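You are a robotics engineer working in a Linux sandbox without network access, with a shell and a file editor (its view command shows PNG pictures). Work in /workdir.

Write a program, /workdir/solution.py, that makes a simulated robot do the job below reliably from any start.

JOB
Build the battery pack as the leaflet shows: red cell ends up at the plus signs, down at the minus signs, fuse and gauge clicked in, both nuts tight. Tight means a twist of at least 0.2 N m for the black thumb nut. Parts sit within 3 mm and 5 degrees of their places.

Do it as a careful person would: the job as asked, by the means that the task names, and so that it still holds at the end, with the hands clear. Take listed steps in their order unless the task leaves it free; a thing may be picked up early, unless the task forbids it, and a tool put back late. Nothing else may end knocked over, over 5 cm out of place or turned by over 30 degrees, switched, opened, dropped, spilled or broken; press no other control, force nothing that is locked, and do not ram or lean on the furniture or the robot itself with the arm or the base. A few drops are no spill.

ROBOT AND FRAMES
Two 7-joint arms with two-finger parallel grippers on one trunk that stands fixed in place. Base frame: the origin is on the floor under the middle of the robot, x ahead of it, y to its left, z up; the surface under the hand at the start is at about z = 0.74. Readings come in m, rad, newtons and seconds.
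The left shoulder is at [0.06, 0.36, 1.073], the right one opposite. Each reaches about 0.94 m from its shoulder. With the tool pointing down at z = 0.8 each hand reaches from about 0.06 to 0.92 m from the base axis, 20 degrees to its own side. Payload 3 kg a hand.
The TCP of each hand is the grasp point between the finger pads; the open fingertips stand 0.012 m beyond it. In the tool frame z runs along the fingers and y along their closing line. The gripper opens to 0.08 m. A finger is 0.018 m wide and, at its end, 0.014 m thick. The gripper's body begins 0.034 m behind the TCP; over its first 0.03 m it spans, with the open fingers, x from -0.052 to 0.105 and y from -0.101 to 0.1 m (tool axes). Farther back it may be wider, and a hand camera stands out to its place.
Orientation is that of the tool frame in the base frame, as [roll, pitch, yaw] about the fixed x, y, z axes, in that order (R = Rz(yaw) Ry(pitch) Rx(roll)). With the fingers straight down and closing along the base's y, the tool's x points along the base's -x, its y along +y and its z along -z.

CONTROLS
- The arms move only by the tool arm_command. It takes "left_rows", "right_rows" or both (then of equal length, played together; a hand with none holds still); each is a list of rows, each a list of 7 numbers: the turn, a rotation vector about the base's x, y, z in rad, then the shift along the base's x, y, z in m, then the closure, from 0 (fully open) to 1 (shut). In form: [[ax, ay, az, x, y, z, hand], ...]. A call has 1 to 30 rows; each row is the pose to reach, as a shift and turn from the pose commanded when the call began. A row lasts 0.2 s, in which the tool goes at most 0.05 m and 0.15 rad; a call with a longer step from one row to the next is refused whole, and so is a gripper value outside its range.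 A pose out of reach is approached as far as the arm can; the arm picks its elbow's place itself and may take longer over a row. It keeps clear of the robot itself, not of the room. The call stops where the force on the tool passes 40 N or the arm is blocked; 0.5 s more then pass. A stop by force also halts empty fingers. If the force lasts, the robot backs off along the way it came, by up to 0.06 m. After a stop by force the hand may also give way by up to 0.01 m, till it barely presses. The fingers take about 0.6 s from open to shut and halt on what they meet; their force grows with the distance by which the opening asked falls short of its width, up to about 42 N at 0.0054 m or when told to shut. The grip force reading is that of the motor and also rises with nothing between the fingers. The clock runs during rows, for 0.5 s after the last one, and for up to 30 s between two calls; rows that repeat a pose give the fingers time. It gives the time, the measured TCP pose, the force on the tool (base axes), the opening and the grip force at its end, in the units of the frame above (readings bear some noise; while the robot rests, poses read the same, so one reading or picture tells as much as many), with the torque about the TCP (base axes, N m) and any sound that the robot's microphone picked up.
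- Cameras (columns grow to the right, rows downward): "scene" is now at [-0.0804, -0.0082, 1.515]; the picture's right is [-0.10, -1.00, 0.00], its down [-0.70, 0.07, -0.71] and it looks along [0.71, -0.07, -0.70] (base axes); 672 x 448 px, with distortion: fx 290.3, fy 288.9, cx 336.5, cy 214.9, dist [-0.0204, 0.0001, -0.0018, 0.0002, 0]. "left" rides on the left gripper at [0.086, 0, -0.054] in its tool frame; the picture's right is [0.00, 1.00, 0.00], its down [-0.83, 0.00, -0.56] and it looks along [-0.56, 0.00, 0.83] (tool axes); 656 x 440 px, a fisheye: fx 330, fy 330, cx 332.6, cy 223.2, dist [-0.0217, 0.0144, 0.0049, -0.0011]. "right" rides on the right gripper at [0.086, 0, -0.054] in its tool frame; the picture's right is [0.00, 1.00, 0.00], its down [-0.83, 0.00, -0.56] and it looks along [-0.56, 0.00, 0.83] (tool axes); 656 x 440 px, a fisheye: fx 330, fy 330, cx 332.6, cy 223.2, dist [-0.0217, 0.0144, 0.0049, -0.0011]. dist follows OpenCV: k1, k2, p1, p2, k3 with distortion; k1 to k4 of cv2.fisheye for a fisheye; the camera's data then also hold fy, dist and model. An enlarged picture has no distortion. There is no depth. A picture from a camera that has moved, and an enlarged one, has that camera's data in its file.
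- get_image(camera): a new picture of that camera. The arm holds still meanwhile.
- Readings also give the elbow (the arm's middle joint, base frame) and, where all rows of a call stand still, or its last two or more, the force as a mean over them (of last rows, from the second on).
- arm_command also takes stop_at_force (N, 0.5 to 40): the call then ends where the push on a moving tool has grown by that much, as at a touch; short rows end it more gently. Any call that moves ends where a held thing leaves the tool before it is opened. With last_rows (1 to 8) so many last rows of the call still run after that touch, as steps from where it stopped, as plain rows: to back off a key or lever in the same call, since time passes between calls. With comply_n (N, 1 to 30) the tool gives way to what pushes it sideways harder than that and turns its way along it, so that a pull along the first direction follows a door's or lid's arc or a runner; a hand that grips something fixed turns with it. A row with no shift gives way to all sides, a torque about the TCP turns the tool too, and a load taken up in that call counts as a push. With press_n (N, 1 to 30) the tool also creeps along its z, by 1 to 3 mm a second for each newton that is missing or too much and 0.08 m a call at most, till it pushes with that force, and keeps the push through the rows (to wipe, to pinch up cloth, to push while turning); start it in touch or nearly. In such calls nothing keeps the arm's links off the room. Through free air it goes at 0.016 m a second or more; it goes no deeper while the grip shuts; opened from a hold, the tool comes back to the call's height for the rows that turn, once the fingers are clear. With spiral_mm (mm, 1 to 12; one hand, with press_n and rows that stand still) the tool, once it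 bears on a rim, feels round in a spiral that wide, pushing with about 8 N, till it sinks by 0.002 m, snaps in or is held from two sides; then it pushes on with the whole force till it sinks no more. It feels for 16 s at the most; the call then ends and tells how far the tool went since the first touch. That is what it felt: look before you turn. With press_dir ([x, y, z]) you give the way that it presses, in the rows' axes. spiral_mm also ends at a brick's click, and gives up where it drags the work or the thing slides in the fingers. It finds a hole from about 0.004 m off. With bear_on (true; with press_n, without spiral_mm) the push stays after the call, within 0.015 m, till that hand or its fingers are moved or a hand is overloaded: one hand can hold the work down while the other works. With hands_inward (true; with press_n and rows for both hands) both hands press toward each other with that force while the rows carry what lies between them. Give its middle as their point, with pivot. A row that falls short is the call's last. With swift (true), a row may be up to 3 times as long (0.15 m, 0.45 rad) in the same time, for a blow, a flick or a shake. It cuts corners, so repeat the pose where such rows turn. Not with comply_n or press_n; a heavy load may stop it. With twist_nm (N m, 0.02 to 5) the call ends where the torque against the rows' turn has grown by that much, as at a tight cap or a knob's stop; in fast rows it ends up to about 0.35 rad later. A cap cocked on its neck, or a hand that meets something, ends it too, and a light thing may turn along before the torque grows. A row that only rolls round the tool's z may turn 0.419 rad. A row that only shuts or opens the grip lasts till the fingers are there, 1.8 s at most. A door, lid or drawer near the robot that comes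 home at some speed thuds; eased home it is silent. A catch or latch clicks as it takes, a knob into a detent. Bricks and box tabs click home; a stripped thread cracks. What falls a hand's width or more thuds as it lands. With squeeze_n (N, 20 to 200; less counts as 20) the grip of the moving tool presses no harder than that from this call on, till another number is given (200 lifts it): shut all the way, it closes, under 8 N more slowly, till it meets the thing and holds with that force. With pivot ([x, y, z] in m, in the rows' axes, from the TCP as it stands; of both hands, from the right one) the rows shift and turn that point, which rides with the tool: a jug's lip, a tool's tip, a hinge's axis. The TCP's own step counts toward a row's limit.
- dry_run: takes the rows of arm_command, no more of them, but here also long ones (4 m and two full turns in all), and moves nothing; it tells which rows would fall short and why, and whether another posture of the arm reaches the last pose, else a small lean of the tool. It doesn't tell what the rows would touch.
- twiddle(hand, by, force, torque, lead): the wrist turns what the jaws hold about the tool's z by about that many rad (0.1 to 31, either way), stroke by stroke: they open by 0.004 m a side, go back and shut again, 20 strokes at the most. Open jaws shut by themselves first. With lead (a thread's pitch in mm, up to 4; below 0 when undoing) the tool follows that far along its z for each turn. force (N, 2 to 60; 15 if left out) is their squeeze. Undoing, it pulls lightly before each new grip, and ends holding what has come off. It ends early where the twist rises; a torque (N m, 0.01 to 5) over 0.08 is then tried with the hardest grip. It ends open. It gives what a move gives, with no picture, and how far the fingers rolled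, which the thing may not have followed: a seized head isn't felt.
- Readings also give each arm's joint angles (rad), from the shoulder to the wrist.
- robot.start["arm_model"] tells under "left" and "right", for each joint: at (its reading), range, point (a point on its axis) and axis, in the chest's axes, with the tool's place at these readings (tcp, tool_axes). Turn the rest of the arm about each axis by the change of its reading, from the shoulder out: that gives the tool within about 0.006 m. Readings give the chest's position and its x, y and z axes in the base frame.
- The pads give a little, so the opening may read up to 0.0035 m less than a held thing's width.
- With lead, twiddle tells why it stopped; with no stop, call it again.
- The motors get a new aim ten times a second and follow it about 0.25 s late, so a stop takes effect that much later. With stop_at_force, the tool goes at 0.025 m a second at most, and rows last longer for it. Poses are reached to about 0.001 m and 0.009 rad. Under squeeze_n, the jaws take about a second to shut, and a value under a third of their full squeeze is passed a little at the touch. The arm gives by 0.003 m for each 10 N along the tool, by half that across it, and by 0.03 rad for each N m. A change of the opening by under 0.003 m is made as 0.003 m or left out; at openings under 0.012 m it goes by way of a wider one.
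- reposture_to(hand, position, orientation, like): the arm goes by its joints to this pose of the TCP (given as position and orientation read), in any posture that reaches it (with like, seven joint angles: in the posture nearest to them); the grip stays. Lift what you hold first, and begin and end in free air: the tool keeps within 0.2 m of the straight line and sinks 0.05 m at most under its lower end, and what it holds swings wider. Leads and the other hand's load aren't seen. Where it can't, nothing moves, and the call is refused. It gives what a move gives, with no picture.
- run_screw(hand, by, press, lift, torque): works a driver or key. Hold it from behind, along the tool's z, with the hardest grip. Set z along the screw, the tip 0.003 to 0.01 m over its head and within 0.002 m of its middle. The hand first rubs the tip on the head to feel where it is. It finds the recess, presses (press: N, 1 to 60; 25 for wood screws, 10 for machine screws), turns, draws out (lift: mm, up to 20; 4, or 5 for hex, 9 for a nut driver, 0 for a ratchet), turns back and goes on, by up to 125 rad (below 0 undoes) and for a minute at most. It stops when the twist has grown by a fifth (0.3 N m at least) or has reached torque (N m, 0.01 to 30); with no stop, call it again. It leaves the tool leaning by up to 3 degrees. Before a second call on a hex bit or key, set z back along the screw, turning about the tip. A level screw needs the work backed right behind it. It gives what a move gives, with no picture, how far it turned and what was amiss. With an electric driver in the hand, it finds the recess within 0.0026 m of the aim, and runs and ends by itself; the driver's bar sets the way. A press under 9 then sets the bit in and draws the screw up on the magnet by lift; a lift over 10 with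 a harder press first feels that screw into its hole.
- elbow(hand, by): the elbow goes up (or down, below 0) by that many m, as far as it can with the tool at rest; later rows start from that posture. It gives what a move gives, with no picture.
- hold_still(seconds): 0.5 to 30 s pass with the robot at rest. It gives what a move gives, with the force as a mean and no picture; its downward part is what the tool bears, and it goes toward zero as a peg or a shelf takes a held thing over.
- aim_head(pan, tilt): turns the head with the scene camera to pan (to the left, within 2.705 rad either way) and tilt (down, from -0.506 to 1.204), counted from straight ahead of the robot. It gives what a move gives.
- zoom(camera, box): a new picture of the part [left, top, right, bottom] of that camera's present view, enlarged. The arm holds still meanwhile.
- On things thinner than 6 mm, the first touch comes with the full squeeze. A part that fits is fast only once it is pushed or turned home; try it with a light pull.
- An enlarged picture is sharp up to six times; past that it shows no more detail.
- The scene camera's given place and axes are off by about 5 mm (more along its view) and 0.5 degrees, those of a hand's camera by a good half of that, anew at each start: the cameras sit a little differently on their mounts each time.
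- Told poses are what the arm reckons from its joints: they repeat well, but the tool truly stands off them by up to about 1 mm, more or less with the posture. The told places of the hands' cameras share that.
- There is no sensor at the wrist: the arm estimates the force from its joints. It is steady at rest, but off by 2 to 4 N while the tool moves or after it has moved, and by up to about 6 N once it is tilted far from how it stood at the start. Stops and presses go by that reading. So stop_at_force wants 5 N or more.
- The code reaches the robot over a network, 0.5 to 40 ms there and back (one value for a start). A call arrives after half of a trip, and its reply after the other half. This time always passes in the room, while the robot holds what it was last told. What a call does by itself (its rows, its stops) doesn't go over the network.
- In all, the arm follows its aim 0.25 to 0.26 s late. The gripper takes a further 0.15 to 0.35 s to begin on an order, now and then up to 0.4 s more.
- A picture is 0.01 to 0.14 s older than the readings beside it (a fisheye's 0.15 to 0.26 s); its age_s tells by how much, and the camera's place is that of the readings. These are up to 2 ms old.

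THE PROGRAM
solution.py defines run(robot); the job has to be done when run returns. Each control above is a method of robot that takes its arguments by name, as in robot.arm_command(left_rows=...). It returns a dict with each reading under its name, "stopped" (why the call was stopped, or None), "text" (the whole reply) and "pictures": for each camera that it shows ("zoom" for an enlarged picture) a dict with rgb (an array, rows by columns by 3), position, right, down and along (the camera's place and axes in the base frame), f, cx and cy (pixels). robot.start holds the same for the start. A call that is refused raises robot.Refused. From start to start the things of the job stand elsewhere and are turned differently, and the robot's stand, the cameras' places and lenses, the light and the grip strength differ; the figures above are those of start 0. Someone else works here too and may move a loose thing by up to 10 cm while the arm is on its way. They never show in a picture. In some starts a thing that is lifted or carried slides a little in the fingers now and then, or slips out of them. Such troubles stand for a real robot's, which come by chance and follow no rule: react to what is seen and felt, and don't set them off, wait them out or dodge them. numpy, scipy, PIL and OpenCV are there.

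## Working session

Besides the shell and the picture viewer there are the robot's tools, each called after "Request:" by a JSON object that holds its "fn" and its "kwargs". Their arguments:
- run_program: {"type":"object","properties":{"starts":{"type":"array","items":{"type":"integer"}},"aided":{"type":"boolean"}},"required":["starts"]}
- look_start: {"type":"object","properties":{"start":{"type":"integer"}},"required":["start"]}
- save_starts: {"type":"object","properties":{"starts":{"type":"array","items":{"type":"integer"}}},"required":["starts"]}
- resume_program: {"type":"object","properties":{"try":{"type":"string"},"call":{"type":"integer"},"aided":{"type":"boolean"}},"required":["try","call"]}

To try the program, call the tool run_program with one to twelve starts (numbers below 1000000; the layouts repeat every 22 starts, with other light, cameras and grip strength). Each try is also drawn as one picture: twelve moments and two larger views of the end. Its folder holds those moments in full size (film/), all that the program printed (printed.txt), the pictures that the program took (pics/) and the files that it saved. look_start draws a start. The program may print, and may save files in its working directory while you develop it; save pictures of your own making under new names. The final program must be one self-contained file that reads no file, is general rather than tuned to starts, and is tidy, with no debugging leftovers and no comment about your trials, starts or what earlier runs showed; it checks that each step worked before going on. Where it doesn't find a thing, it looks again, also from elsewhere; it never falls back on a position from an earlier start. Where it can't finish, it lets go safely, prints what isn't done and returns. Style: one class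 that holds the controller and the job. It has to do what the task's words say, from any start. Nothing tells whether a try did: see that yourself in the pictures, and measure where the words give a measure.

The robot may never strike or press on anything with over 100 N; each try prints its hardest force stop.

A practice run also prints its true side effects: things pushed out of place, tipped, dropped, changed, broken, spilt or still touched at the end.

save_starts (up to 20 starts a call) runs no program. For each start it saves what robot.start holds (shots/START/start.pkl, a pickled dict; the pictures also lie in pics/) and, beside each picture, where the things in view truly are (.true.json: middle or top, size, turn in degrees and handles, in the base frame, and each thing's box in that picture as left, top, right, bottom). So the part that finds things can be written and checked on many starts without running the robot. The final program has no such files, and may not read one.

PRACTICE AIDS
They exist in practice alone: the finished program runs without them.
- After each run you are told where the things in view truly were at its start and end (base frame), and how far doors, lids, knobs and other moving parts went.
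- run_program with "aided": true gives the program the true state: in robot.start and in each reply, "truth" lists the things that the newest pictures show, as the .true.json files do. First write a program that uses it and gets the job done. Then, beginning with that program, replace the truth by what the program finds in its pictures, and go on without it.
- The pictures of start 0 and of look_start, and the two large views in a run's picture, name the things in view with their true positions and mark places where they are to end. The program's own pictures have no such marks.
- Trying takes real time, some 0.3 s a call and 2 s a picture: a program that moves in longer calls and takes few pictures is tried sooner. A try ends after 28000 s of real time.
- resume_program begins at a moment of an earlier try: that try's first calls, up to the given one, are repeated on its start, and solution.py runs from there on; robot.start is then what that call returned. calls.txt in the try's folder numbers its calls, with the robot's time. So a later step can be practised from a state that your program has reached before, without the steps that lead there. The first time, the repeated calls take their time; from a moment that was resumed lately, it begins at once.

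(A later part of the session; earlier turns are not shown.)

Request:
{"fn": "run_program", "kwargs": {"starts": [123,124,125,126,127,128,129,130,131,132,133,134]}}

```text
start 123: the program ran to its end; ended at 1376 s after 747 calls; force stops 0; side effects: none; picture: runs/067_start123/film.png
truly, at the start (base frame, m): pack cell middle [0.606, 0.268, 0.78], turned 99.0 degrees; pack cell middle [0.6, 0.181, 0.78], turned -90.0 degrees; pack cell middle [0.6, 0.127, 0.78], turned -90.0 degrees; pack cell middle [0.564, 0.038, 0.78], turned -140.0 degrees; pack cell middle [0.662, 0.235, 0.78], turned -90.0 degrees; pack cell middle [0.687, 0.163, 0.78], turned 42.0 degrees; pack cell middle [0.662, 0.127, 0.78], turned -90.0 degrees; pack cell middle [0.662, 0.073, 0.78], turned -90.0 degrees; cell frame middle [0.772, 0.086, 0.758], turned 15.0 degrees; link plate middle [0.604, -0.023, 0.753], turned 55.0 degrees; link plate middle [0.806, -0.104, 0.753], turned 37.0 degrees; protection board middle [0.605, -0.335, 0.763], turned -90.0 degrees; pack hood middle [0.802, -0.327, 0.764], turned -90.0 degrees; pack fuse middle [0.66, -0.23, 0.751], turned 20.0 degrees; gauge module middle [0.708, -0.414, 0.754], turned -149.0 degrees; black thumb nut middle [0.658, -0.39, 0.756], turned -79.0 degrees
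truly, at the end (base frame, m): pack cell middle [0.737, -0.064, 0.786], turned 158.0 degrees; pack cell middle [0.713, -0.088, 0.786], turned -105.0 degrees; pack cell middle [0.737, -0.088, 0.786], turned -121.0 degrees; pack cell middle [0.713, -0.111, 0.786], turned -173.0 degrees; pack cell middle [0.713, -0.135, 0.786], turned -121.0 degrees; pack cell middle [0.713, -0.064, 0.786], turned -63.0 degrees; pack cell middle [0.737, -0.112, 0.786], turned -121.0 degrees; pack cell middle [0.737, -0.136, 0.786], turned -105.0 degrees; cell frame middle [0.725, -0.1, 0.818], turned -90.0 degrees; link plate middle [0.725, -0.124, 0.824], turned 180.0 degrees; link plate middle [0.725, -0.076, 0.824], turned 90.0 degrees; protection board middle [0.726, -0.099, 0.836], turned -90.0 degrees; pack hood middle [0.726, -0.1, 0.842], turned -91.0 degrees; pack fuse middle [0.716, -0.065, 0.842], turned -90.0 degrees; gauge module middle [0.714, -0.133, 0.842], turned -90.0 degrees; black thumb nut middle [0.725, -0.162, 0.866], turned -65.0 degrees
the cell slipped out of the fingers
the fuse slipped out of the fingers
the fuse has turned too far in the fingers
The pack is built.

start 124: the program ran to its end; ended at 1426 s after 759 calls; force stops 0; side effects: none; picture: runs/067_start124/film.png
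truly, at the start (base frame, m): pack cell middle [0.546, 0.422, 0.78], turned -98.0 degrees; pack cell middle [0.6, 0.331, 0.78], turned -90.0 degrees; pack cell middle [0.6, 0.277, 0.78], turned -90.0 degrees; pack cell middle [0.576, 0.211, 0.78], turned 32.0 degrees; pack cell middle [0.662, 0.385, 0.78], turned -90.0 degrees; pack cell middle [0.662, 0.331, 0.78], turned -90.0 degrees; pack cell middle [0.662, 0.277, 0.78], turned -90.0 degrees; pack cell middle [0.662, 0.223, 0.78], turned -90.0 degrees; cell frame middle [0.756, 0.257, 0.758], turned 41.0 degrees; link plate middle [0.602, -0.017, 0.753], turned -66.0 degrees; link plate middle [0.811, 0.073, 0.753], turned 10.0 degrees; protection board middle [0.555, -0.202, 0.759], turned 121.0 degrees; pack hood middle [0.81, -0.27, 0.764], turned 125.0 degrees; pack fuse middle [0.853, -0.099, 0.751], turned 159.0 degrees; gauge module middle [0.611, -0.329, 0.754], turned -140.0 degrees; black thumb nut middle [0.688, -0.246, 0.756], turned -90.0 degrees
truly, at the end (base frame, m): pack cell middle [0.714, 0.087, 0.786], turned 141.0 degrees; pack cell middle [0.714, 0.014, 0.786], turned -120.0 degrees; pack cell middle [0.738, 0.014, 0.786], turned -178.0 degrees; pack cell middle [0.714, 0.038, 0.786], turned 18.0 degrees; pack cell middle [0.738, 0.063, 0.786], turned -120.0 degrees; pack cell middle [0.738, 0.039, 0.786], turned -120.0 degrees; pack cell middle [0.738, 0.086, 0.786], turned -151.0 degrees; pack cell middle [0.714, 0.062, 0.786], turned -106.0 degrees; cell frame middle [0.726, 0.05, 0.818], turned -91.0 degrees; link plate middle [0.726, 0.026, 0.824], turned 0.0 degrees; link plate middle [0.726, 0.075, 0.824], turned 0.0 degrees; protection board middle [0.726, 0.051, 0.836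], turned -90.0 degrees; pack hood middle [0.726, 0.05, 0.842], turned -90.0 degrees; pack fuse middle [0.716, 0.085, 0.842], turned 90.0 degrees; gauge module middle [0.715, 0.017, 0.842], turned -90.0 degrees; black thumb nut middle [0.726, 0.113, 0.866], turned -53.0 degrees
the frame slipped out of the fingers
The pack is built.

start 125: the program ran to its end; ended at 1444 s after 786 calls; force stops 0; side effects: none; picture: runs/067_start125/film.png
truly, at the start (base frame, m): pack cell middle [0.565, 0.381, 0.78], turned -75.0 degrees; pack cell middle [0.6, 0.331, 0.78], turned -90.0 degrees; pack cell middle [0.6, 0.277, 0.78], turned -90.0 degrees; pack cell middle [0.562, 0.199, 0.78], turned 109.0 degrees; pack cell middle [0.662, 0.385, 0.78], turned -90.0 degrees; pack cell middle [0.662, 0.331, 0.78], turned -90.0 degrees; pack cell middle [0.697, 0.263, 0.78], turned 47.0 degrees; pack cell middle [0.662, 0.223, 0.78], turned -90.0 degrees; cell frame middle [0.8, 0.247, 0.758], turned 89.0 degrees; link plate middle [0.657, 0.153, 0.753], turned 92.0 degrees; link plate middle [0.608, -0.065, 0.753], turned -88.0 degrees; protection board middle [0.591, -0.22, 0.763], turned -70.0 degrees; pack hood middle [0.828, -0.234, 0.764], turned 178.0 degrees; pack fuse middle [0.8, -0.151, 0.751], turned -63.0 degrees; gauge module middle [0.598, -0.316, 0.754], turned 9.0 degrees; black thumb nut middle [0.688, -0.246, 0.756], turned -90.0 degrees
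truly, at the end (base frame, m): pack cell middle [0.738, 0.039, 0.786], turned -105.0 degrees; pack cell middle [0.738, 0.015, 0.786], turned 180.0 degrees; pack cell middle [0.714, 0.015, 0.786], turned -120.0 degrees; pack cell middle [0.714, 0.039, 0.786], turned 99.0 degrees; pack cell middle [0.738, 0.063, 0.786], turned -120.0 degrees; pack cell middle [0.738, 0.087, 0.786], turned -150.0 degrees; pack cell middle [0.714, 0.087, 0.786], turned -154.0 degrees; pack cell middle [0.714, 0.063, 0.786], turned -106.0 degrees; cell frame middle [0.726, 0.05, 0.818], turned 90.0 degrees; link plate middle [0.726, 0.074, 0.824], turned -180.0 degrees; link plate middle [0.726, 0.027, 0.824], turned -90.0 degrees; protection board middle [0.726, 0.051, 0.836], turned -90.0 degrees; pack hood middle [0.726, 0.051, 0.842], turned -90.0 degrees; pack fuse middle [0.716, 0.085, 0.842], turned 90.0 degrees; gauge module middle [0.715, 0.017, 0.842], turned -90.0 degrees; black thumb nut middle [0.726, -0.011, 0.866], turned -88.0 degrees
the cell slipped out of the fingers
the gauge slipped out of the fingers
The pack is built.

start 126: the program ran to its end; ended at 923 s after 485 calls; force stops 0; side effects: pack cell on the floor; picture: runs/067_start126/film.png
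truly, at the start (base frame, m): pack cell middle [0.53, 0.333, 0.78], turned 77.0 degrees; pack cell middle [0.55, 0.231, 0.78], turned -90.0 degrees; pack cell middle [0.55, 0.177, 0.78], turned -90.0 degrees; pack cell middle [0.508, 0.119, 0.78], turned 43.0 degrees; pack cell middle [0.612, 0.285, 0.78], turned -90.0 degrees; pack cell middle [0.612, 0.231, 0.78], turned -90.0 degrees; pack cell middle [0.588, 0.166, 0.78], turned 108.0 degrees; pack cell middle [0.612, 0.123, 0.78], turned -90.0 degrees; cell frame middle [0.722, 0.159, 0.758], turned -54.0 degrees; link plate middle [0.552, 0.045, 0.753], turned 128.0 degrees; link plate middle [0.58, -0.126, 0.753], turned -134.0 degrees; protection board middle [0.528, -0.304, 0.762], turned -89.0 degrees; pack hood middle [0.762, -0.338, 0.764], turned -163.0 degrees; pack fuse middle [0.668, -0.222, 0.751], turned 163.0 degrees; gauge module middle [0.553, -0.441, 0.752], turned 127.0 degrees; black thumb nut middle [0.602, -0.32, 0.756], turned 114.0 degrees
truly, at the end (base frame, m): pack cell middle [0.663, -0.062, 0.786], turned 47.0 degrees; pack cell middle [0.687, -0.038, 0.786], turned -105.0 degrees; pack cell middle [0.205, 0.257, 0.009], turned 104.0 degrees; pack cell middle [0.663, -0.013, 0.786], turned 101.0 degrees; pack cell middle [0.664, -0.085, 0.786], turned -120.0 degrees; pack cell middle [0.688, -0.061, 0.786], turned -103.0 degrees; pack cell middle [0.688, -0.014, 0.786], turned 59.0 degrees; pack cell middle [0.663, -0.037, 0.786], turned -104.0 degrees; cell frame middle [0.722, 0.159, 0.758], turned -54.0 degrees; link plate middle [0.552, 0.045, 0.753], turned 128.0 degrees; link plate middle [0.58, -0.126, 0.753], turned -134.0 degrees; protection board middle [0.528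, -0.304, 0.762], turned -89.0 degrees; pack hood middle [0.762, -0.338, 0.764], turned -163.0 degrees; pack fuse middle [0.668, -0.222, 0.751], turned 163.0 degrees; gauge module middle [0.553, -0.441, 0.752], turned 127.0 degrees; black thumb nut middle [0.602, -0.32, 0.756], turned 114.0 degrees
the cell slipped out of the fingers
the cell slipped out of the fingers
Stopped: there is no way to fit the cells with the red end down. Not done: cells with the red end down, frame, link plates, board, fuse, gauge, hood, thumb nuts.

start 127: the program ran to its end; ended at 1275 s after 720 calls; force stops 0; side effects: none; picture: runs/067_start127/film.png
truly, at the start (base frame, m): pack cell middle [0.599, 0.375, 0.78], turned 33.0 degrees; pack cell middle [0.65, 0.331, 0.78], turned -90.0 degrees; pack cell middle [0.65, 0.277, 0.78], turned -90.0 degrees; pack cell middle [0.669, 0.155, 0.78], turned 56.0 degrees; pack cell middle [0.712, 0.385, 0.78], turned -90.0 degrees; pack cell middle [0.712, 0.331, 0.78], turned -90.0 degrees; pack cell middle [0.712, 0.277, 0.78], turned -90.0 degrees; pack cell middle [0.712, 0.223, 0.78], turned -90.0 degrees; cell frame middle [0.819, 0.334, 0.758], turned 21.0 degrees; link plate middle [0.598, 0.01, 0.753], turned -97.0 degrees; link plate middle [0.69, 0.001, 0.753], turned -30.0 degrees; protection board middle [0.617, -0.195, 0.76], turned 145.0 degrees; pack hood middle [0.873, -0.238, 0.764], turned 159.0 degrees; pack fuse middle [0.817, -0.08, 0.751], turned -111.0 degrees; gauge module middle [0.67, -0.291, 0.754], turned -136.0 degrees; black thumb nut middle [0.738, -0.246, 0.756], turned -90.0 degrees
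truly, at the end (base frame, m): pack cell middle [0.763, 0.038, 0.786], turned 3.0 degrees; pack cell middle [0.788, 0.062, 0.786], turned -105.0 degrees; pack cell middle [0.763, 0.013, 0.786], turned -121.0 degrees; pack cell middle [0.788, 0.086, 0.786], turned -6.0 degrees; pack cell middle [0.763, 0.062, 0.786], turned -121.0 degrees; pack cell middle [0.764, 0.086, 0.786], turned 165.0 degrees; pack cell middle [0.788, 0.038, 0.786], turned -121.0 degrees; pack cell middle [0.787, 0.014, 0.786], turned -150.0 degrees; cell frame middle [0.775, 0.05, 0.818], turned -90.0 degrees; link plate middle [0.776, 0.074, 0.824], turned -90.0 degrees; link plate middle [0.775, 0.026, 0.824], turned 179.0 degrees; protection board middle [0.775, 0.049, 0.836], turned -90.0 degrees; pack hood middle [0.775, 0.05, 0.842], turned -90.0 degrees; pack fuse middle [0.766, 0.083, 0.842], turned 90.0 degrees; gauge module middle [0.764, 0.015, 0.843], turned -90.0 degrees; black thumb nut middle [0.776, 0.112, 0.866], turned 163.0 degrees
The pack is built.

start 128: the program ran to its end; ended at 1375 s after 745 calls; force stops 0; side effects: none; picture: runs/067_start128/film.png
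truly, at the start (base frame, m): pack cell middle [0.607, 0.31, 0.78], turned 102.0 degrees; pack cell middle [0.65, 0.231, 0.78], turned -90.0 degrees; pack cell middle [0.65, 0.177, 0.78], turned -90.0 degrees; pack cell middle [0.676, 0.059, 0.78], turned 65.0 degrees; pack cell middle [0.712, 0.285, 0.78], turned -90.0 degrees; pack cell middle [0.712, 0.231, 0.78], turned -90.0 degrees; pack cell middle [0.788, 0.213, 0.78], turned 12.0 degrees; pack cell middle [0.712, 0.123, 0.78], turned -90.0 degrees; cell frame middle [0.858, 0.212, 0.758], turned -98.0 degrees; link plate middle [0.613, -0.167, 0.753], turned 8.0 degrees; link plate middle [0.856, 0.015, 0.753], turned -137.0 degrees; protection board middle [0.636, -0.344, 0.762], turned -161.0 degrees; pack hood middle [0.828, -0.285, 0.764], turned -90.0 degrees; pack fuse middle [0.77, -0.185, 0.751], turned -38.0 degrees; gauge module middle [0.77, -0.497, 0.746], turned 147.0 degrees; black thumb nut middle [0.743, -0.354, 0.756], turned 46.0 degrees
truly, at the end (base frame, m): pack cell middle [0.787, -0.014, 0.786], turned 86.0 degrees; pack cell middle [0.763, -0.087, 0.786], turned -125.0 degrees; pack cell middle [0.763, -0.038, 0.786], turned -105.0 degrees; pack cell middle [0.763, -0.062, 0.786], turned 51.0 degrees; pack cell middle [0.786, -0.086, 0.786], turned -16.0 degrees; pack cell middle [0.763, -0.014, 0.786], turned 149.0 degrees; pack cell middle [0.787, -0.063, 0.786], turned -10.0 degrees; pack cell middle [0.787, -0.039, 0.786], turned -91.0 degrees; cell frame middle [0.775, -0.05, 0.818], turned -90.0 degrees; link plate middle [0.775, -0.074, 0.824], turned -1.0 degrees; link plate middle [0.775, -0.026, 0.824], turned -91.0 degrees; protection board middle [0.775, -0.051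, 0.836], turned -91.0 degrees; pack hood middle [0.775, -0.05, 0.842], turned -90.0 degrees; pack fuse middle [0.766, -0.017, 0.842], turned 89.0 degrees; gauge module middle [0.764, -0.084, 0.843], turned -91.0 degrees; black thumb nut middle [0.775, -0.112, 0.866], turned 50.0 degrees
The pack is built.

start 129: the program ran to its end; ended at 1375 s after 736 calls; force stops 0; side effects: none; picture: runs/067_start129/film.png
truly, at the start (base frame, m): pack cell middle [0.625, 0.19, 0.772], turned 113.0 degrees; pack cell middle [0.7, 0.181, 0.78], turned -90.0 degrees; pack cell middle [0.7, 0.127, 0.78], turned -90.0 degrees; pack cell middle [0.664, 0.025, 0.78], turned -145.0 degrees; pack cell middle [0.762, 0.235, 0.78], turned -90.0 degrees; pack cell middle [0.762, 0.181, 0.78], turned -90.0 degrees; pack cell middle [0.762, 0.127, 0.78], turned -90.0 degrees; pack cell middle [0.762, 0.073, 0.78], turned -90.0 degrees; cell frame middle [0.86, 0.198, 0.758], turned -19.0 degrees; link plate middle [0.797, -0.214, 0.753], turned 96.0 degrees; link plate middle [0.681, -0.048, 0.753], turned -39.0 degrees; protection board middle [0.705, -0.335, 0.763], turned -90.0 degrees; pack hood middle [0.932, -0.391, 0.764], turned 160.0 degrees; pack fuse middle [0.906, -0.284, 0.751], turned -145.0 degrees; gauge module middle [0.729, -0.502, 0.75], turned 35.0 degrees; black thumb nut middle [0.741, -0.436, 0.756], turned 75.0 degrees
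truly, at the end (base frame, m): pack cell middle [0.814, -0.111, 0.786], turned 129.0 degrees; pack cell middle [0.813, -0.135, 0.786], turned -165.0 degrees; pack cell middle [0.814, -0.087, 0.786], turned -91.0 degrees; pack cell middle [0.814, -0.063, 0.786], turned -130.0 degrees; pack cell middle [0.838, -0.135, 0.786], turned -118.0 degrees; pack cell middle [0.838, -0.063, 0.786], turned -81.0 degrees; pack cell middle [0.837, -0.112, 0.786], turned -166.0 degrees; pack cell middle [0.838, -0.087, 0.786], turned -91.0 degrees; cell frame middle [0.826, -0.099, 0.818], turned -90.0 degrees; link plate middle [0.826, -0.075, 0.824], turned 92.0 degrees; link plate middle [0.826, -0.123, 0.824], turned 91.0 degrees; protection board middle [0.826, -0.099, 0.836], turned -90.0 degrees; pack hood middle [0.826, -0.099, 0.842], turned -90.0 degrees; pack fuse middle [0.816, -0.065, 0.842], turned 90.0 degrees; gauge module middle [0.815, -0.133, 0.842], turned -90.0 degrees; black thumb nut middle [0.826, -0.037, 0.866], turned 110.0 degrees
the link slipped out of the fingers
The pack is built.

start 130: the program ran to its end; ended at 1165 s after 610 calls; force stops 0; side effects: pack cell on the floor; picture: runs/067_start130/film.png
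truly, at the start (base frame, m): pack cell middle [0.6, 0.335, 0.78], turned -90.0 degrees; pack cell middle [0.6, 0.281, 0.78], turned -90.0 degrees; pack cell middle [0.6, 0.227, 0.78], turned -90.0 degrees; pack cell middle [0.6, 0.173, 0.78], turned -90.0 degrees; pack cell middle [0.662, 0.335, 0.78], turned -90.0 degrees; pack cell middle [0.688, 0.286, 0.78], turned -164.0 degrees; pack cell middle [0.662, 0.227, 0.78], turned -90.0 degrees; pack cell middle [0.662, 0.173, 0.78], turned -90.0 degrees; cell frame middle [0.801, 0.3, 0.758], turned 3.0 degrees; link plate middle [0.839, 0.117, 0.753], turned -1.0 degrees; link plate middle [0.621, 0.013, 0.753], turned -116.0 degrees; protection board middle [0.587, -0.359, 0.755], turned -126.0 degrees; pack hood middle [0.778, -0.235, 0.764], turned -90.0 degrees; pack fuse middle [0.615, -0.212, 0.751], turned -78.0 degrees; gauge module middle [0.778, -0.343, 0.754], turned 85.0 degrees; black thumb nut middle [0.847, -0.279, 0.756], turned 69.0 degrees
truly, at the end (base frame, m): pack cell middle [0.713, -0.012, 0.786], turned -124.0 degrees; pack cell middle [0.713, 0.037, 0.786], turned -142.0 degrees; pack cell middle [0.712, 0.013, 0.786], turned -105.0 degrees; pack cell middle [0.383, 0.2, 0.009], turned 116.0 degrees; pack cell middle [0.713, -0.035, 0.786], turned -122.0 degrees; pack cell middle [0.737, 0.037, 0.786], turned 137.0 degrees; pack cell middle [0.736, -0.012, 0.786], turned -101.0 degrees; pack cell middle [0.737, 0.012, 0.786], turned -105.0 degrees; cell frame middle [0.801, 0.3, 0.758], turned 3.0 degrees; link plate middle [0.839, 0.117, 0.753], turned -1.0 degrees; link plate middle [0.621, 0.013, 0.753], turned -116.0 degrees; protection board middle [0.587, -0.359, 0.755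], turned -126.0 degrees; pack hood middle [0.778, -0.235, 0.764], turned -90.0 degrees; pack fuse middle [0.615, -0.212, 0.751], turned -77.0 degrees; gauge module middle [0.778, -0.343, 0.754], turned 85.0 degrees; black thumb nut middle [0.847, -0.279, 0.756], turned 69.0 degrees
the cell slipped out of the fingers
the cell slipped out of the fingers
Stopped: there is no way to fit the cells with the red end down. Not done: cells with the red end down, frame, link plates, board, fuse, gauge, hood, thumb nuts.

start 131: the program ran to its end; ended at 1164 s after 654 calls; force stops 0; side effects: none; picture: runs/067_start131/film.png
truly, at the start (base frame, m): pack cell middle [0.577, 0.382, 0.78], turned 140.0 degrees; pack cell middle [0.55, 0.331, 0.78], turned -90.0 degrees; pack cell middle [0.55, 0.277, 0.78], turned -90.0 degrees; pack cell middle [0.516, 0.214, 0.78], turned 65.0 degrees; pack cell middle [0.612, 0.385, 0.78], turned -90.0 degrees; pack cell middle [0.692, 0.33, 0.78], turned 75.0 degrees; pack cell middle [0.612, 0.277, 0.78], turned -90.0 degrees; pack cell middle [0.612, 0.223, 0.78], turned -90.0 degrees; cell frame middle [0.722, 0.262, 0.758], turned -178.0 degrees; link plate middle [0.576, 0.151, 0.753], turned -14.0 degrees; link plate middle [0.588, -0.07, 0.753], turned 73.0 degrees; protection board middle [0.53, -0.253, 0.762], turned -112.0 degrees; pack hood middle [0.744, -0.288, 0.764], turned -156.0 degrees; pack fuse middle [0.687, -0.129, 0.751], turned 175.0 degrees; gauge module middle [0.638, -0.182, 0.76], turned -90.0 degrees; black thumb nut middle [0.638, -0.246, 0.756], turned -90.0 degrees
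truly, at the end (base frame, m): pack cell middle [0.663, 0.086, 0.786], turned 36.0 degrees; pack cell middle [0.663, 0.014, 0.786], turned -120.0 degrees; pack cell middle [0.687, 0.014, 0.786], turned -176.0 degrees; pack cell middle [0.688, 0.038, 0.786], turned 50.0 degrees; pack cell middle [0.687, 0.061, 0.786], turned -120.0 degrees; pack cell middle [0.663, 0.038, 0.786], turned 46.0 degrees; pack cell middle [0.687, 0.086, 0.786], turned -149.0 degrees; pack cell middle [0.663, 0.062, 0.786], turned -105.0 degrees; cell frame middle [0.676, 0.05, 0.818], turned 90.0 degrees; link plate middle [0.676, 0.026, 0.824], turned -90.0 degrees; link plate middle [0.676, 0.074, 0.824], turned 90.0 degrees; protection board middle [0.676, 0.05, 0.836], turned -90.0 degrees; pack hood middle [0.676, 0.05, 0.842], turned -90.0 degrees; pack fuse middle [0.666, 0.083, 0.842], turned 90.0 degrees; gauge module middle [0.665, 0.015, 0.842], turned -90.0 degrees; black thumb nut middle [0.675, 0.112, 0.866], turned -70.0 degrees
The pack is built.

start 132: the program ran to its end; ended at 1414 s after 735 calls; force stops 0; side effects: none; picture: runs/067_start132/film.png
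truly, at the start (base frame, m): pack cell middle [0.616, 0.32, 0.78], turned -173.0 degrees; pack cell middle [0.65, 0.281, 0.78], turned -90.0 degrees; pack cell middle [0.65, 0.227, 0.78], turned -90.0 degrees; pack cell middle [0.627, 0.103, 0.78], turned -4.0 degrees; pack cell middle [0.712, 0.335, 0.78], turned -90.0 degrees; pack cell middle [0.754, 0.292, 0.78], turned -77.0 degrees; pack cell middle [0.737, 0.218, 0.78], turned 151.0 degrees; pack cell middle [0.712, 0.173, 0.78], turned -90.0 degrees; cell frame middle [0.836, 0.216, 0.758], turned 178.0 degrees; link plate middle [0.704, -0.047, 0.753], turned 2.0 degrees; link plate middle [0.882, 0.102, 0.753], turned -54.0 degrees; protection board middle [0.607, -0.315, 0.759], turned 58.0 degrees; pack hood middle [0.853, -0.362, 0.764], turned -92.0 degrees; pack fuse middle [0.705, -0.201, 0.751], turned -122.0 degrees; gauge module middle [0.705, -0.426, 0.746], turned 9.0 degrees; black thumb nut middle [0.766, -0.279, 0.756], turned 34.0 degrees
truly, at the end (base frame, m): pack cell middle [0.787, 0.035, 0.786], turned 124.0 degrees; pack cell middle [0.787, 0.011, 0.786], turned -120.0 degrees; pack cell middle [0.787, -0.036, 0.786], turned -102.0 degrees; pack cell middle [0.763, -0.013, 0.786], turned -17.0 degrees; pack cell middle [0.763, -0.037, 0.786], turned -120.0 degrees; pack cell middle [0.787, -0.013, 0.786], turned -105.0 degrees; pack cell middle [0.763, 0.035, 0.786], turned 46.0 degrees; pack cell middle [0.763, 0.011, 0.786], turned -103.0 degrees; cell frame middle [0.775, -0.001, 0.818], turned 89.0 degrees; link plate middle [0.775, -0.025, 0.824], turned 90.0 degrees; link plate middle [0.775, 0.023, 0.824], turned -1.0 degrees; protection board middle [0.776, 0.0,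 0.836], turned -90.0 degrees; pack hood middle [0.776, 0.0, 0.842], turned -90.0 degrees; pack fuse middle [0.766, 0.034, 0.842], turned 90.0 degrees; gauge module middle [0.765, -0.034, 0.842], turned -90.0 degrees; black thumb nut middle [0.776, 0.061, 0.866], turned 47.0 degrees
The pack is built.

start 133: the program ran to its end; ended at 1305 s after 653 calls; force stops 0; side effects: pack cell on the floor; picture: runs/067_start133/film.png
truly, at the start (base frame, m): pack cell middle [0.603, 0.34, 0.78], turned 26.0 degrees; pack cell middle [0.65, 0.281, 0.78], turned -90.0 degrees; pack cell middle [0.65, 0.227, 0.78], turned -90.0 degrees; pack cell middle [0.61, 0.146, 0.78], turned -67.0 degrees; pack cell middle [0.712, 0.335, 0.78], turned -90.0 degrees; pack cell middle [0.739, 0.291, 0.78], turned 30.0 degrees; pack cell middle [0.712, 0.227, 0.78], turned -90.0 degrees; pack cell middle [0.712, 0.173, 0.78], turned -90.0 degrees; cell frame middle [0.837, 0.181, 0.758], turned 164.0 degrees; link plate middle [0.858, -0.021, 0.753], turned 37.0 degrees; link plate middle [0.683, -0.104, 0.753], turned 75.0 degrees; protection board middle [0.624, -0.332, 0.755], turned 21.0 degrees; pack hood middle [0.828, -0.235, 0.764], turned -90.0 degrees; pack fuse middle [0.854, -0.125, 0.751], turned -153.0 degrees; gauge module middle [0.891, -0.267, 0.754], turned 102.0 degrees; black thumb nut middle [0.738, -0.296, 0.756], turned -90.0 degrees
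truly, at the end (base frame, m): pack cell middle [0.787, 0.036, 0.786], turned -34.0 degrees; pack cell middle [0.235, 0.13, 0.009], turned -9.0 degrees; pack cell middle [0.787, 0.011, 0.786], turned -120.0 degrees; pack cell middle [0.763, -0.012, 0.786], turned -82.0 degrees; pack cell middle [0.763, -0.036, 0.786], turned -120.0 degrees; pack cell middle [0.787, -0.012, 0.786], turned 1.0 degrees; pack cell middle [0.763, 0.036, 0.786], turned 165.0 degrees; pack cell middle [0.763, 0.012, 0.786], turned -105.0 degrees; cell frame middle [0.837, 0.181, 0.758], turned 164.0 degrees; link plate middle [0.646, -0.039, 0.753], turned 150.0 degrees; link plate middle [0.683, -0.104, 0.753], turned 75.0 degrees; protection board middle [0.624, -0.332, 0.755], turned 21.0 degrees; pack hood middle [0.828, -0.235, 0.764], turned -90.0 degrees; pack fuse middle [0.854, -0.125, 0.751], turned -153.0 degrees; gauge module middle [0.891, -0.267, 0.754], turned 102.0 degrees; black thumb nut middle [0.738, -0.296, 0.756], turned -90.0 degrees
the link slipped out of the fingers
the cell slipped out of the fingers
the cell slipped out of the fingers
Stopped: there is no way to fit the cells with the red end down. Not done: cells with the red end down, frame, link plates, board, fuse, gauge, hood, thumb nuts.

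start 134: the program ran to its end; ended at 1334 s after 698 calls; force stops 0; side effects: none; picture: runs/067_start134/film.png
truly, at the start (base frame, m): pack cell middle [0.566, 0.337, 0.78], turned -169.0 degrees; pack cell middle [0.6, 0.281, 0.78], turned -90.0 degrees; pack cell middle [0.6, 0.227, 0.78], turned -90.0 degrees; pack cell middle [0.546, 0.16, 0.78], turned 123.0 degrees; pack cell middle [0.662, 0.335, 0.78], turned -90.0 degrees; pack cell middle [0.692, 0.266, 0.78], turned -157.0 degrees; pack cell middle [0.662, 0.227, 0.78], turned -90.0 degrees; pack cell middle [0.662, 0.173, 0.78], turned -90.0 degrees; cell frame middle [0.777, 0.221, 0.758], turned -76.0 degrees; link plate middle [0.612, 0.086, 0.753], turned 83.0 degrees; link plate middle [0.549, -0.088, 0.753], turned -93.0 degrees; protection board middle [0.567, -0.337, 0.755], turned -56.0 degrees; pack hood middle [0.82, -0.349, 0.764], turned 136.0 degrees; pack fuse middle [0.711, -0.201, 0.751], turned 52.0 degrees; gauge module middle [0.699, -0.398, 0.75], turned -127.0 degrees; black thumb nut middle [0.688, -0.296, 0.756], turned -90.0 degrees
truly, at the end (base frame, m): pack cell middle [0.738, -0.011, 0.786], turned 161.0 degrees; pack cell middle [0.714, -0.035, 0.786], turned -122.0 degrees; pack cell middle [0.738, 0.013, 0.786], turned -105.0 degrees; pack cell middle [0.714, -0.011, 0.786], turned 108.0 degrees; pack cell middle [0.737, -0.035, 0.786], turned 180.0 degrees; pack cell middle [0.714, 0.037, 0.786], turned 98.0 degrees; pack cell middle [0.737, 0.037, 0.786], turned -134.0 degrees; pack cell middle [0.714, 0.013, 0.786], turned -105.0 degrees; cell frame middle [0.725, 0.001, 0.818], turned -90.0 degrees; link plate middle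 [0.725, 0.025, 0.824], turned 0.0 degrees; link plate middle [0.725, -0.023, 0.824], turned -90.0 degrees; protection board middle [0.726, 0.001, 0.836], turned -90.0 degrees; pack hood middle [0.726, 0.001, 0.842], turned -91.0 degrees; pack fuse middle [0.716, 0.036, 0.842], turned 90.0 degrees; gauge module middle [0.715, -0.033, 0.842], turned -90.0 degrees; black thumb nut middle [0.726, 0.063, 0.866], turned -40.0 degrees
the link slipped out of the fingers
The pack is built.
```

```bash
cd /workdir; for s in 126 130 133; do echo == $s; ls runs/067_start$s; ls runs/067_start$s/pics | wc -l; ls runs/067_start$s/pics | grep png | head -90 | tr '\n' ' '; echo; done; head -5 runs/067_start126/calls.txt; cat vq.py; cat runs/067_start126/pics/$(ls runs/067_start126/pics | grep json | sed -n 30p)
```

```text
== 126
calls.txt
film
film.png
pics
printed.txt
solution.py
340
000_left.png 000_right.png 000_scene.png 004_zoom.png 006_zoom.png 011_zoom.png 013_zoom.png 016_zoom.png 018_zoom.png 021_zoom.png 023_zoom.png 025_zoom.png 029_zoom.png 032_zoom.png 036_zoom.png 038_zoom.png 041_zoom.png 043_zoom.png 045_zoom.png 048_zoom.png 052_zoom.png 055_zoom.png 058_zoom.png 060_zoom.png 063_zoom.png 073_zoom.png 077_zoom.png 079_zoom.png 082_zoom.png 085_zoom.png 092_zoom.png 097_zoom.png 100_zoom.png 106_zoom.png 112_zoom.png 115_zoom.png 121_zoom.png 127_zoom.png 129_zoom.png 136_zoom.png 143_zoom.png 145_zoom.png 152_zoom.png 157_zoom.png 163_zoom.png 173_zoom.png 176_zoom.png 178_zoom.png 181_zoom.png 183_zoom.png 185_zoom.png 187_zoom.png 189_zoom.png 191_zoom.png 194_zoom.png 196_zoom.png 198_zoom.png 201_zoom.png 203_zoom.png 205_zoom.png 208_zoom.png 213_zoom.png 216_zoom.png 219_zoom.png 221_zoom.png 223_zoom.png 225_zoom.png 227_zoom.png 229_zoom.png 231_zoom.png 234_zoom.png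 237_zoom.png 239_zoom.png 241_zoom.png 243_zoom.png 245_zoom.png 248_zoom.png 252_zoom.png 254_zoom.png 256_zoom.png 258_zoom.png 260_zoom.png 263_zoom.png 265_zoom.png 269_zoom.png 272_zoom.png 274_zoom.png 279_zoom.png 281_zoom.png 283_zoom.png 
== 130
calls.txt
film
film.png
pics
printed.txt
solution.py
440
000_left.png 000_right.png 000_scene.png 004_zoom.png 006_zoom.png 011_zoom.png 014_zoom.png 018_zoom.png 020_zoom.png 023_zoom.png 025_zoom.png 027_zoom.png 031_zoom.png 034_zoom.png 040_zoom.png 043_zoom.png 045_zoom.png 047_zoom.png 050_zoom.png 052_zoom.png 056_zoom.png 059_zoom.png 062_zoom.png 064_zoom.png 068_zoom.png 075_zoom.png 081_zoom.png 084_zoom.png 091_zoom.png 097_zoom.png 099_zoom.png 109_zoom.png 111_zoom.png 114_zoom.png 116_zoom.png 118_zoom.png 121_zoom.png 123_zoom.png 125_zoom.png 127_zoom.png 130_zoom.png 132_zoom.png 134_zoom.png 138_zoom.png 140_zoom.png 142_zoom.png 144_zoom.png 147_zoom.png 149_zoom.png 155_zoom.png 158_zoom.png 161_zoom.png 165_zoom.png 167_zoom.png 169_zoom.png 172_zoom.png 174_zoom.png 176_zoom.png 178_zoom.png 182_zoom.png 184_zoom.png 186_zoom.png 188_zoom.png 190_zoom.png 192_zoom.png 195_zoom.png 197_zoom.png 199_zoom.png 201_zoom.png 203_zoom.png 206_zoom.png 211_zoom.png 213_zoom.png 215_zoom.png 218_zoom.png 220_zoom.png 222_zoom.png 227_zoom.png 229_zoom.png 234_zoom.png 237_zoom.png 239_zoom.png 241_zoom.png 243_zoom.png 246_zoom.png 248_zoom.png 250_zoom.png 255_zoom.png 265_zoom.png 269_zoom.png 
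== 133
calls.txt
film
film.png
pics
printed.txt
solution.py
392
000_left.png 000_right.png 000_scene.png 004_zoom.png 006_zoom.png 011_zoom.png 014_zoom.png 018_zoom.png 020_zoom.png 023_zoom.png 025_zoom.png 027_zoom.png 031_zoom.png 034_zoom.png 040_zoom.png 043_zoom.png 045_zoom.png 047_zoom.png 050_zoom.png 052_zoom.png 056_zoom.png 059_zoom.png 062_zoom.png 067_zoom.png 071_zoom.png 078_zoom.png 084_zoom.png 088_zoom.png 098_zoom.png 100_zoom.png 103_zoom.png 112_zoom.png 117_zoom.png 121_zoom.png 128_zoom.png 142_zoom.png 145_zoom.png 147_zoom.png 150_zoom.png 157_zoom.png 173_zoom.png 177_zoom.png 184_zoom.png 189_zoom.png 192_zoom.png 201_zoom.png 206_zoom.png 209_zoom.png 215_zoom.png 220_zoom.png 223_zoom.png 229_zoom.png 234_zoom.png 237_zoom.png 243_zoom.png 248_zoom.png 251_zoom.png 257_zoom.png 262_zoom.png 264_zoom.png 274_zoom.png 276_zoom.png 278_zoom.png 280_zoom.png 283_zoom.png 289_zoom.png 294_zoom.png 296_zoom.png 304_zoom.png 309_zoom.png 313_zoom.png 320_zoom.png 326_zoom.png 329_zoom.png 333_zoom.png 336_zoom.png 339_zoom.png 343_zoom.png 346_zoom.png 349_zoom.png 352_zoom.png 356_zoom.png 364_zoom.png 369_zoom.png 374_zoom.png 384_zoom.png 386_zoom.png 388_zoom.png 390_zoom.png 392_zoom.png 
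1 3.9 s arm_command
2 5.9 s arm_command
3 5.9 s zoom
4 8.5 s arm_command
5 8.6 s zoom
exec(open('off.py').read())
ims=[];C={}
for a in sys.argv[3:]:
    r,ns=a.split(':');D=loadrun('041_start'+r if r.isdigit() else r)
    for n in ns.split(','):
        v=getview(D,int(n));ims.append(overlay(v,[],1,text=f"{r}:{v['number']}"))
sheet(ims,'v/a.png',int(sys.argv[1]),int(sys.argv[2]))
{"position": [0.5683, 0.3063, 0.8939], "right": [0.8669, 0.4985, 0.0006], "down": [0.4113, -0.716, 0.5641], "along": [0.2816, -0.4888, -0.8257], "f": 970.5, "cx": 309.0, "cy": 265.4, "age_s": 0.188}
```

View /workdir/runs/067_start126/film.png

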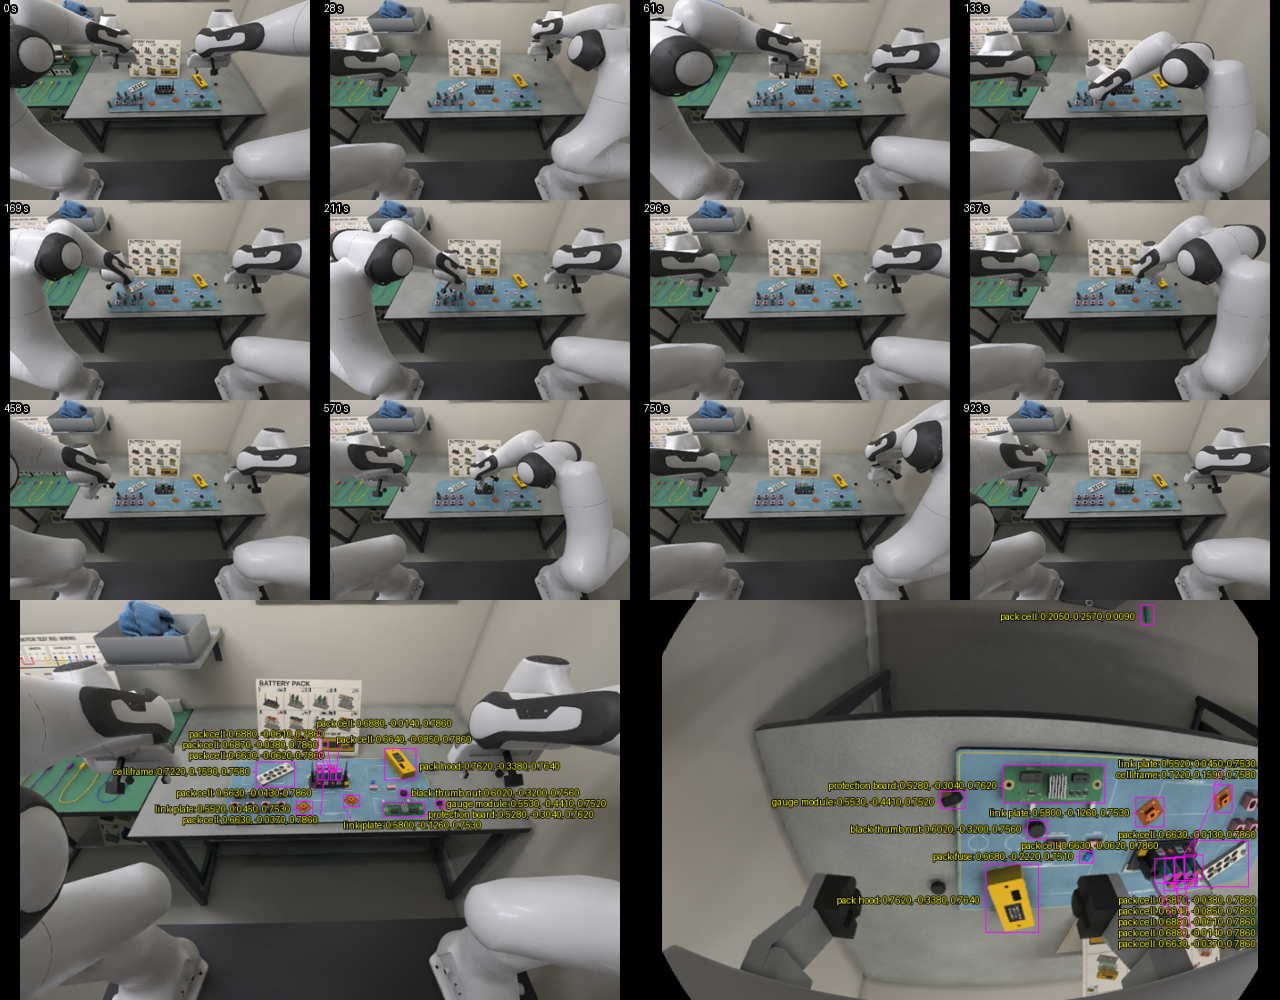

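```bash
cd /workdir; cat > mz.py <<'EOF'
import sys,glob,cv2,numpy as np,json
def sheet(run,lo,hi,cols=6,size=230):
    ims=[]
    for f in sorted(glob.glob(f'runs/{run}/pics/*_zoom.png')):
        n=int(f.split('/')[-1].split('_')[0])
        if lo<=n<=hi:
            im=cv2.resize(cv2.imread(f),(size,size),interpolation=cv2.INTER_AREA); cv2.putText(im,str(n),(3,18),0,.6,(0,255,255),2); ims.append(im)
    while len(ims)%cols: ims.append(ims[0]*0)
    cv2.imwrite('v/a.png',np.vstack([np.hstack(ims[i:i+cols]) for i in range(0,len(ims),cols)]))
sheet(sys.argv[1],*map(int,sys.argv[2:]))
EOF
python mz.py 067_start126 45 185; cp v/a.png v/b.png;  python mz.py 067_start130 50 125; cp v/a.png v/c.png; python mz.py 067_start133 200 392
```

```text
(no output)
```

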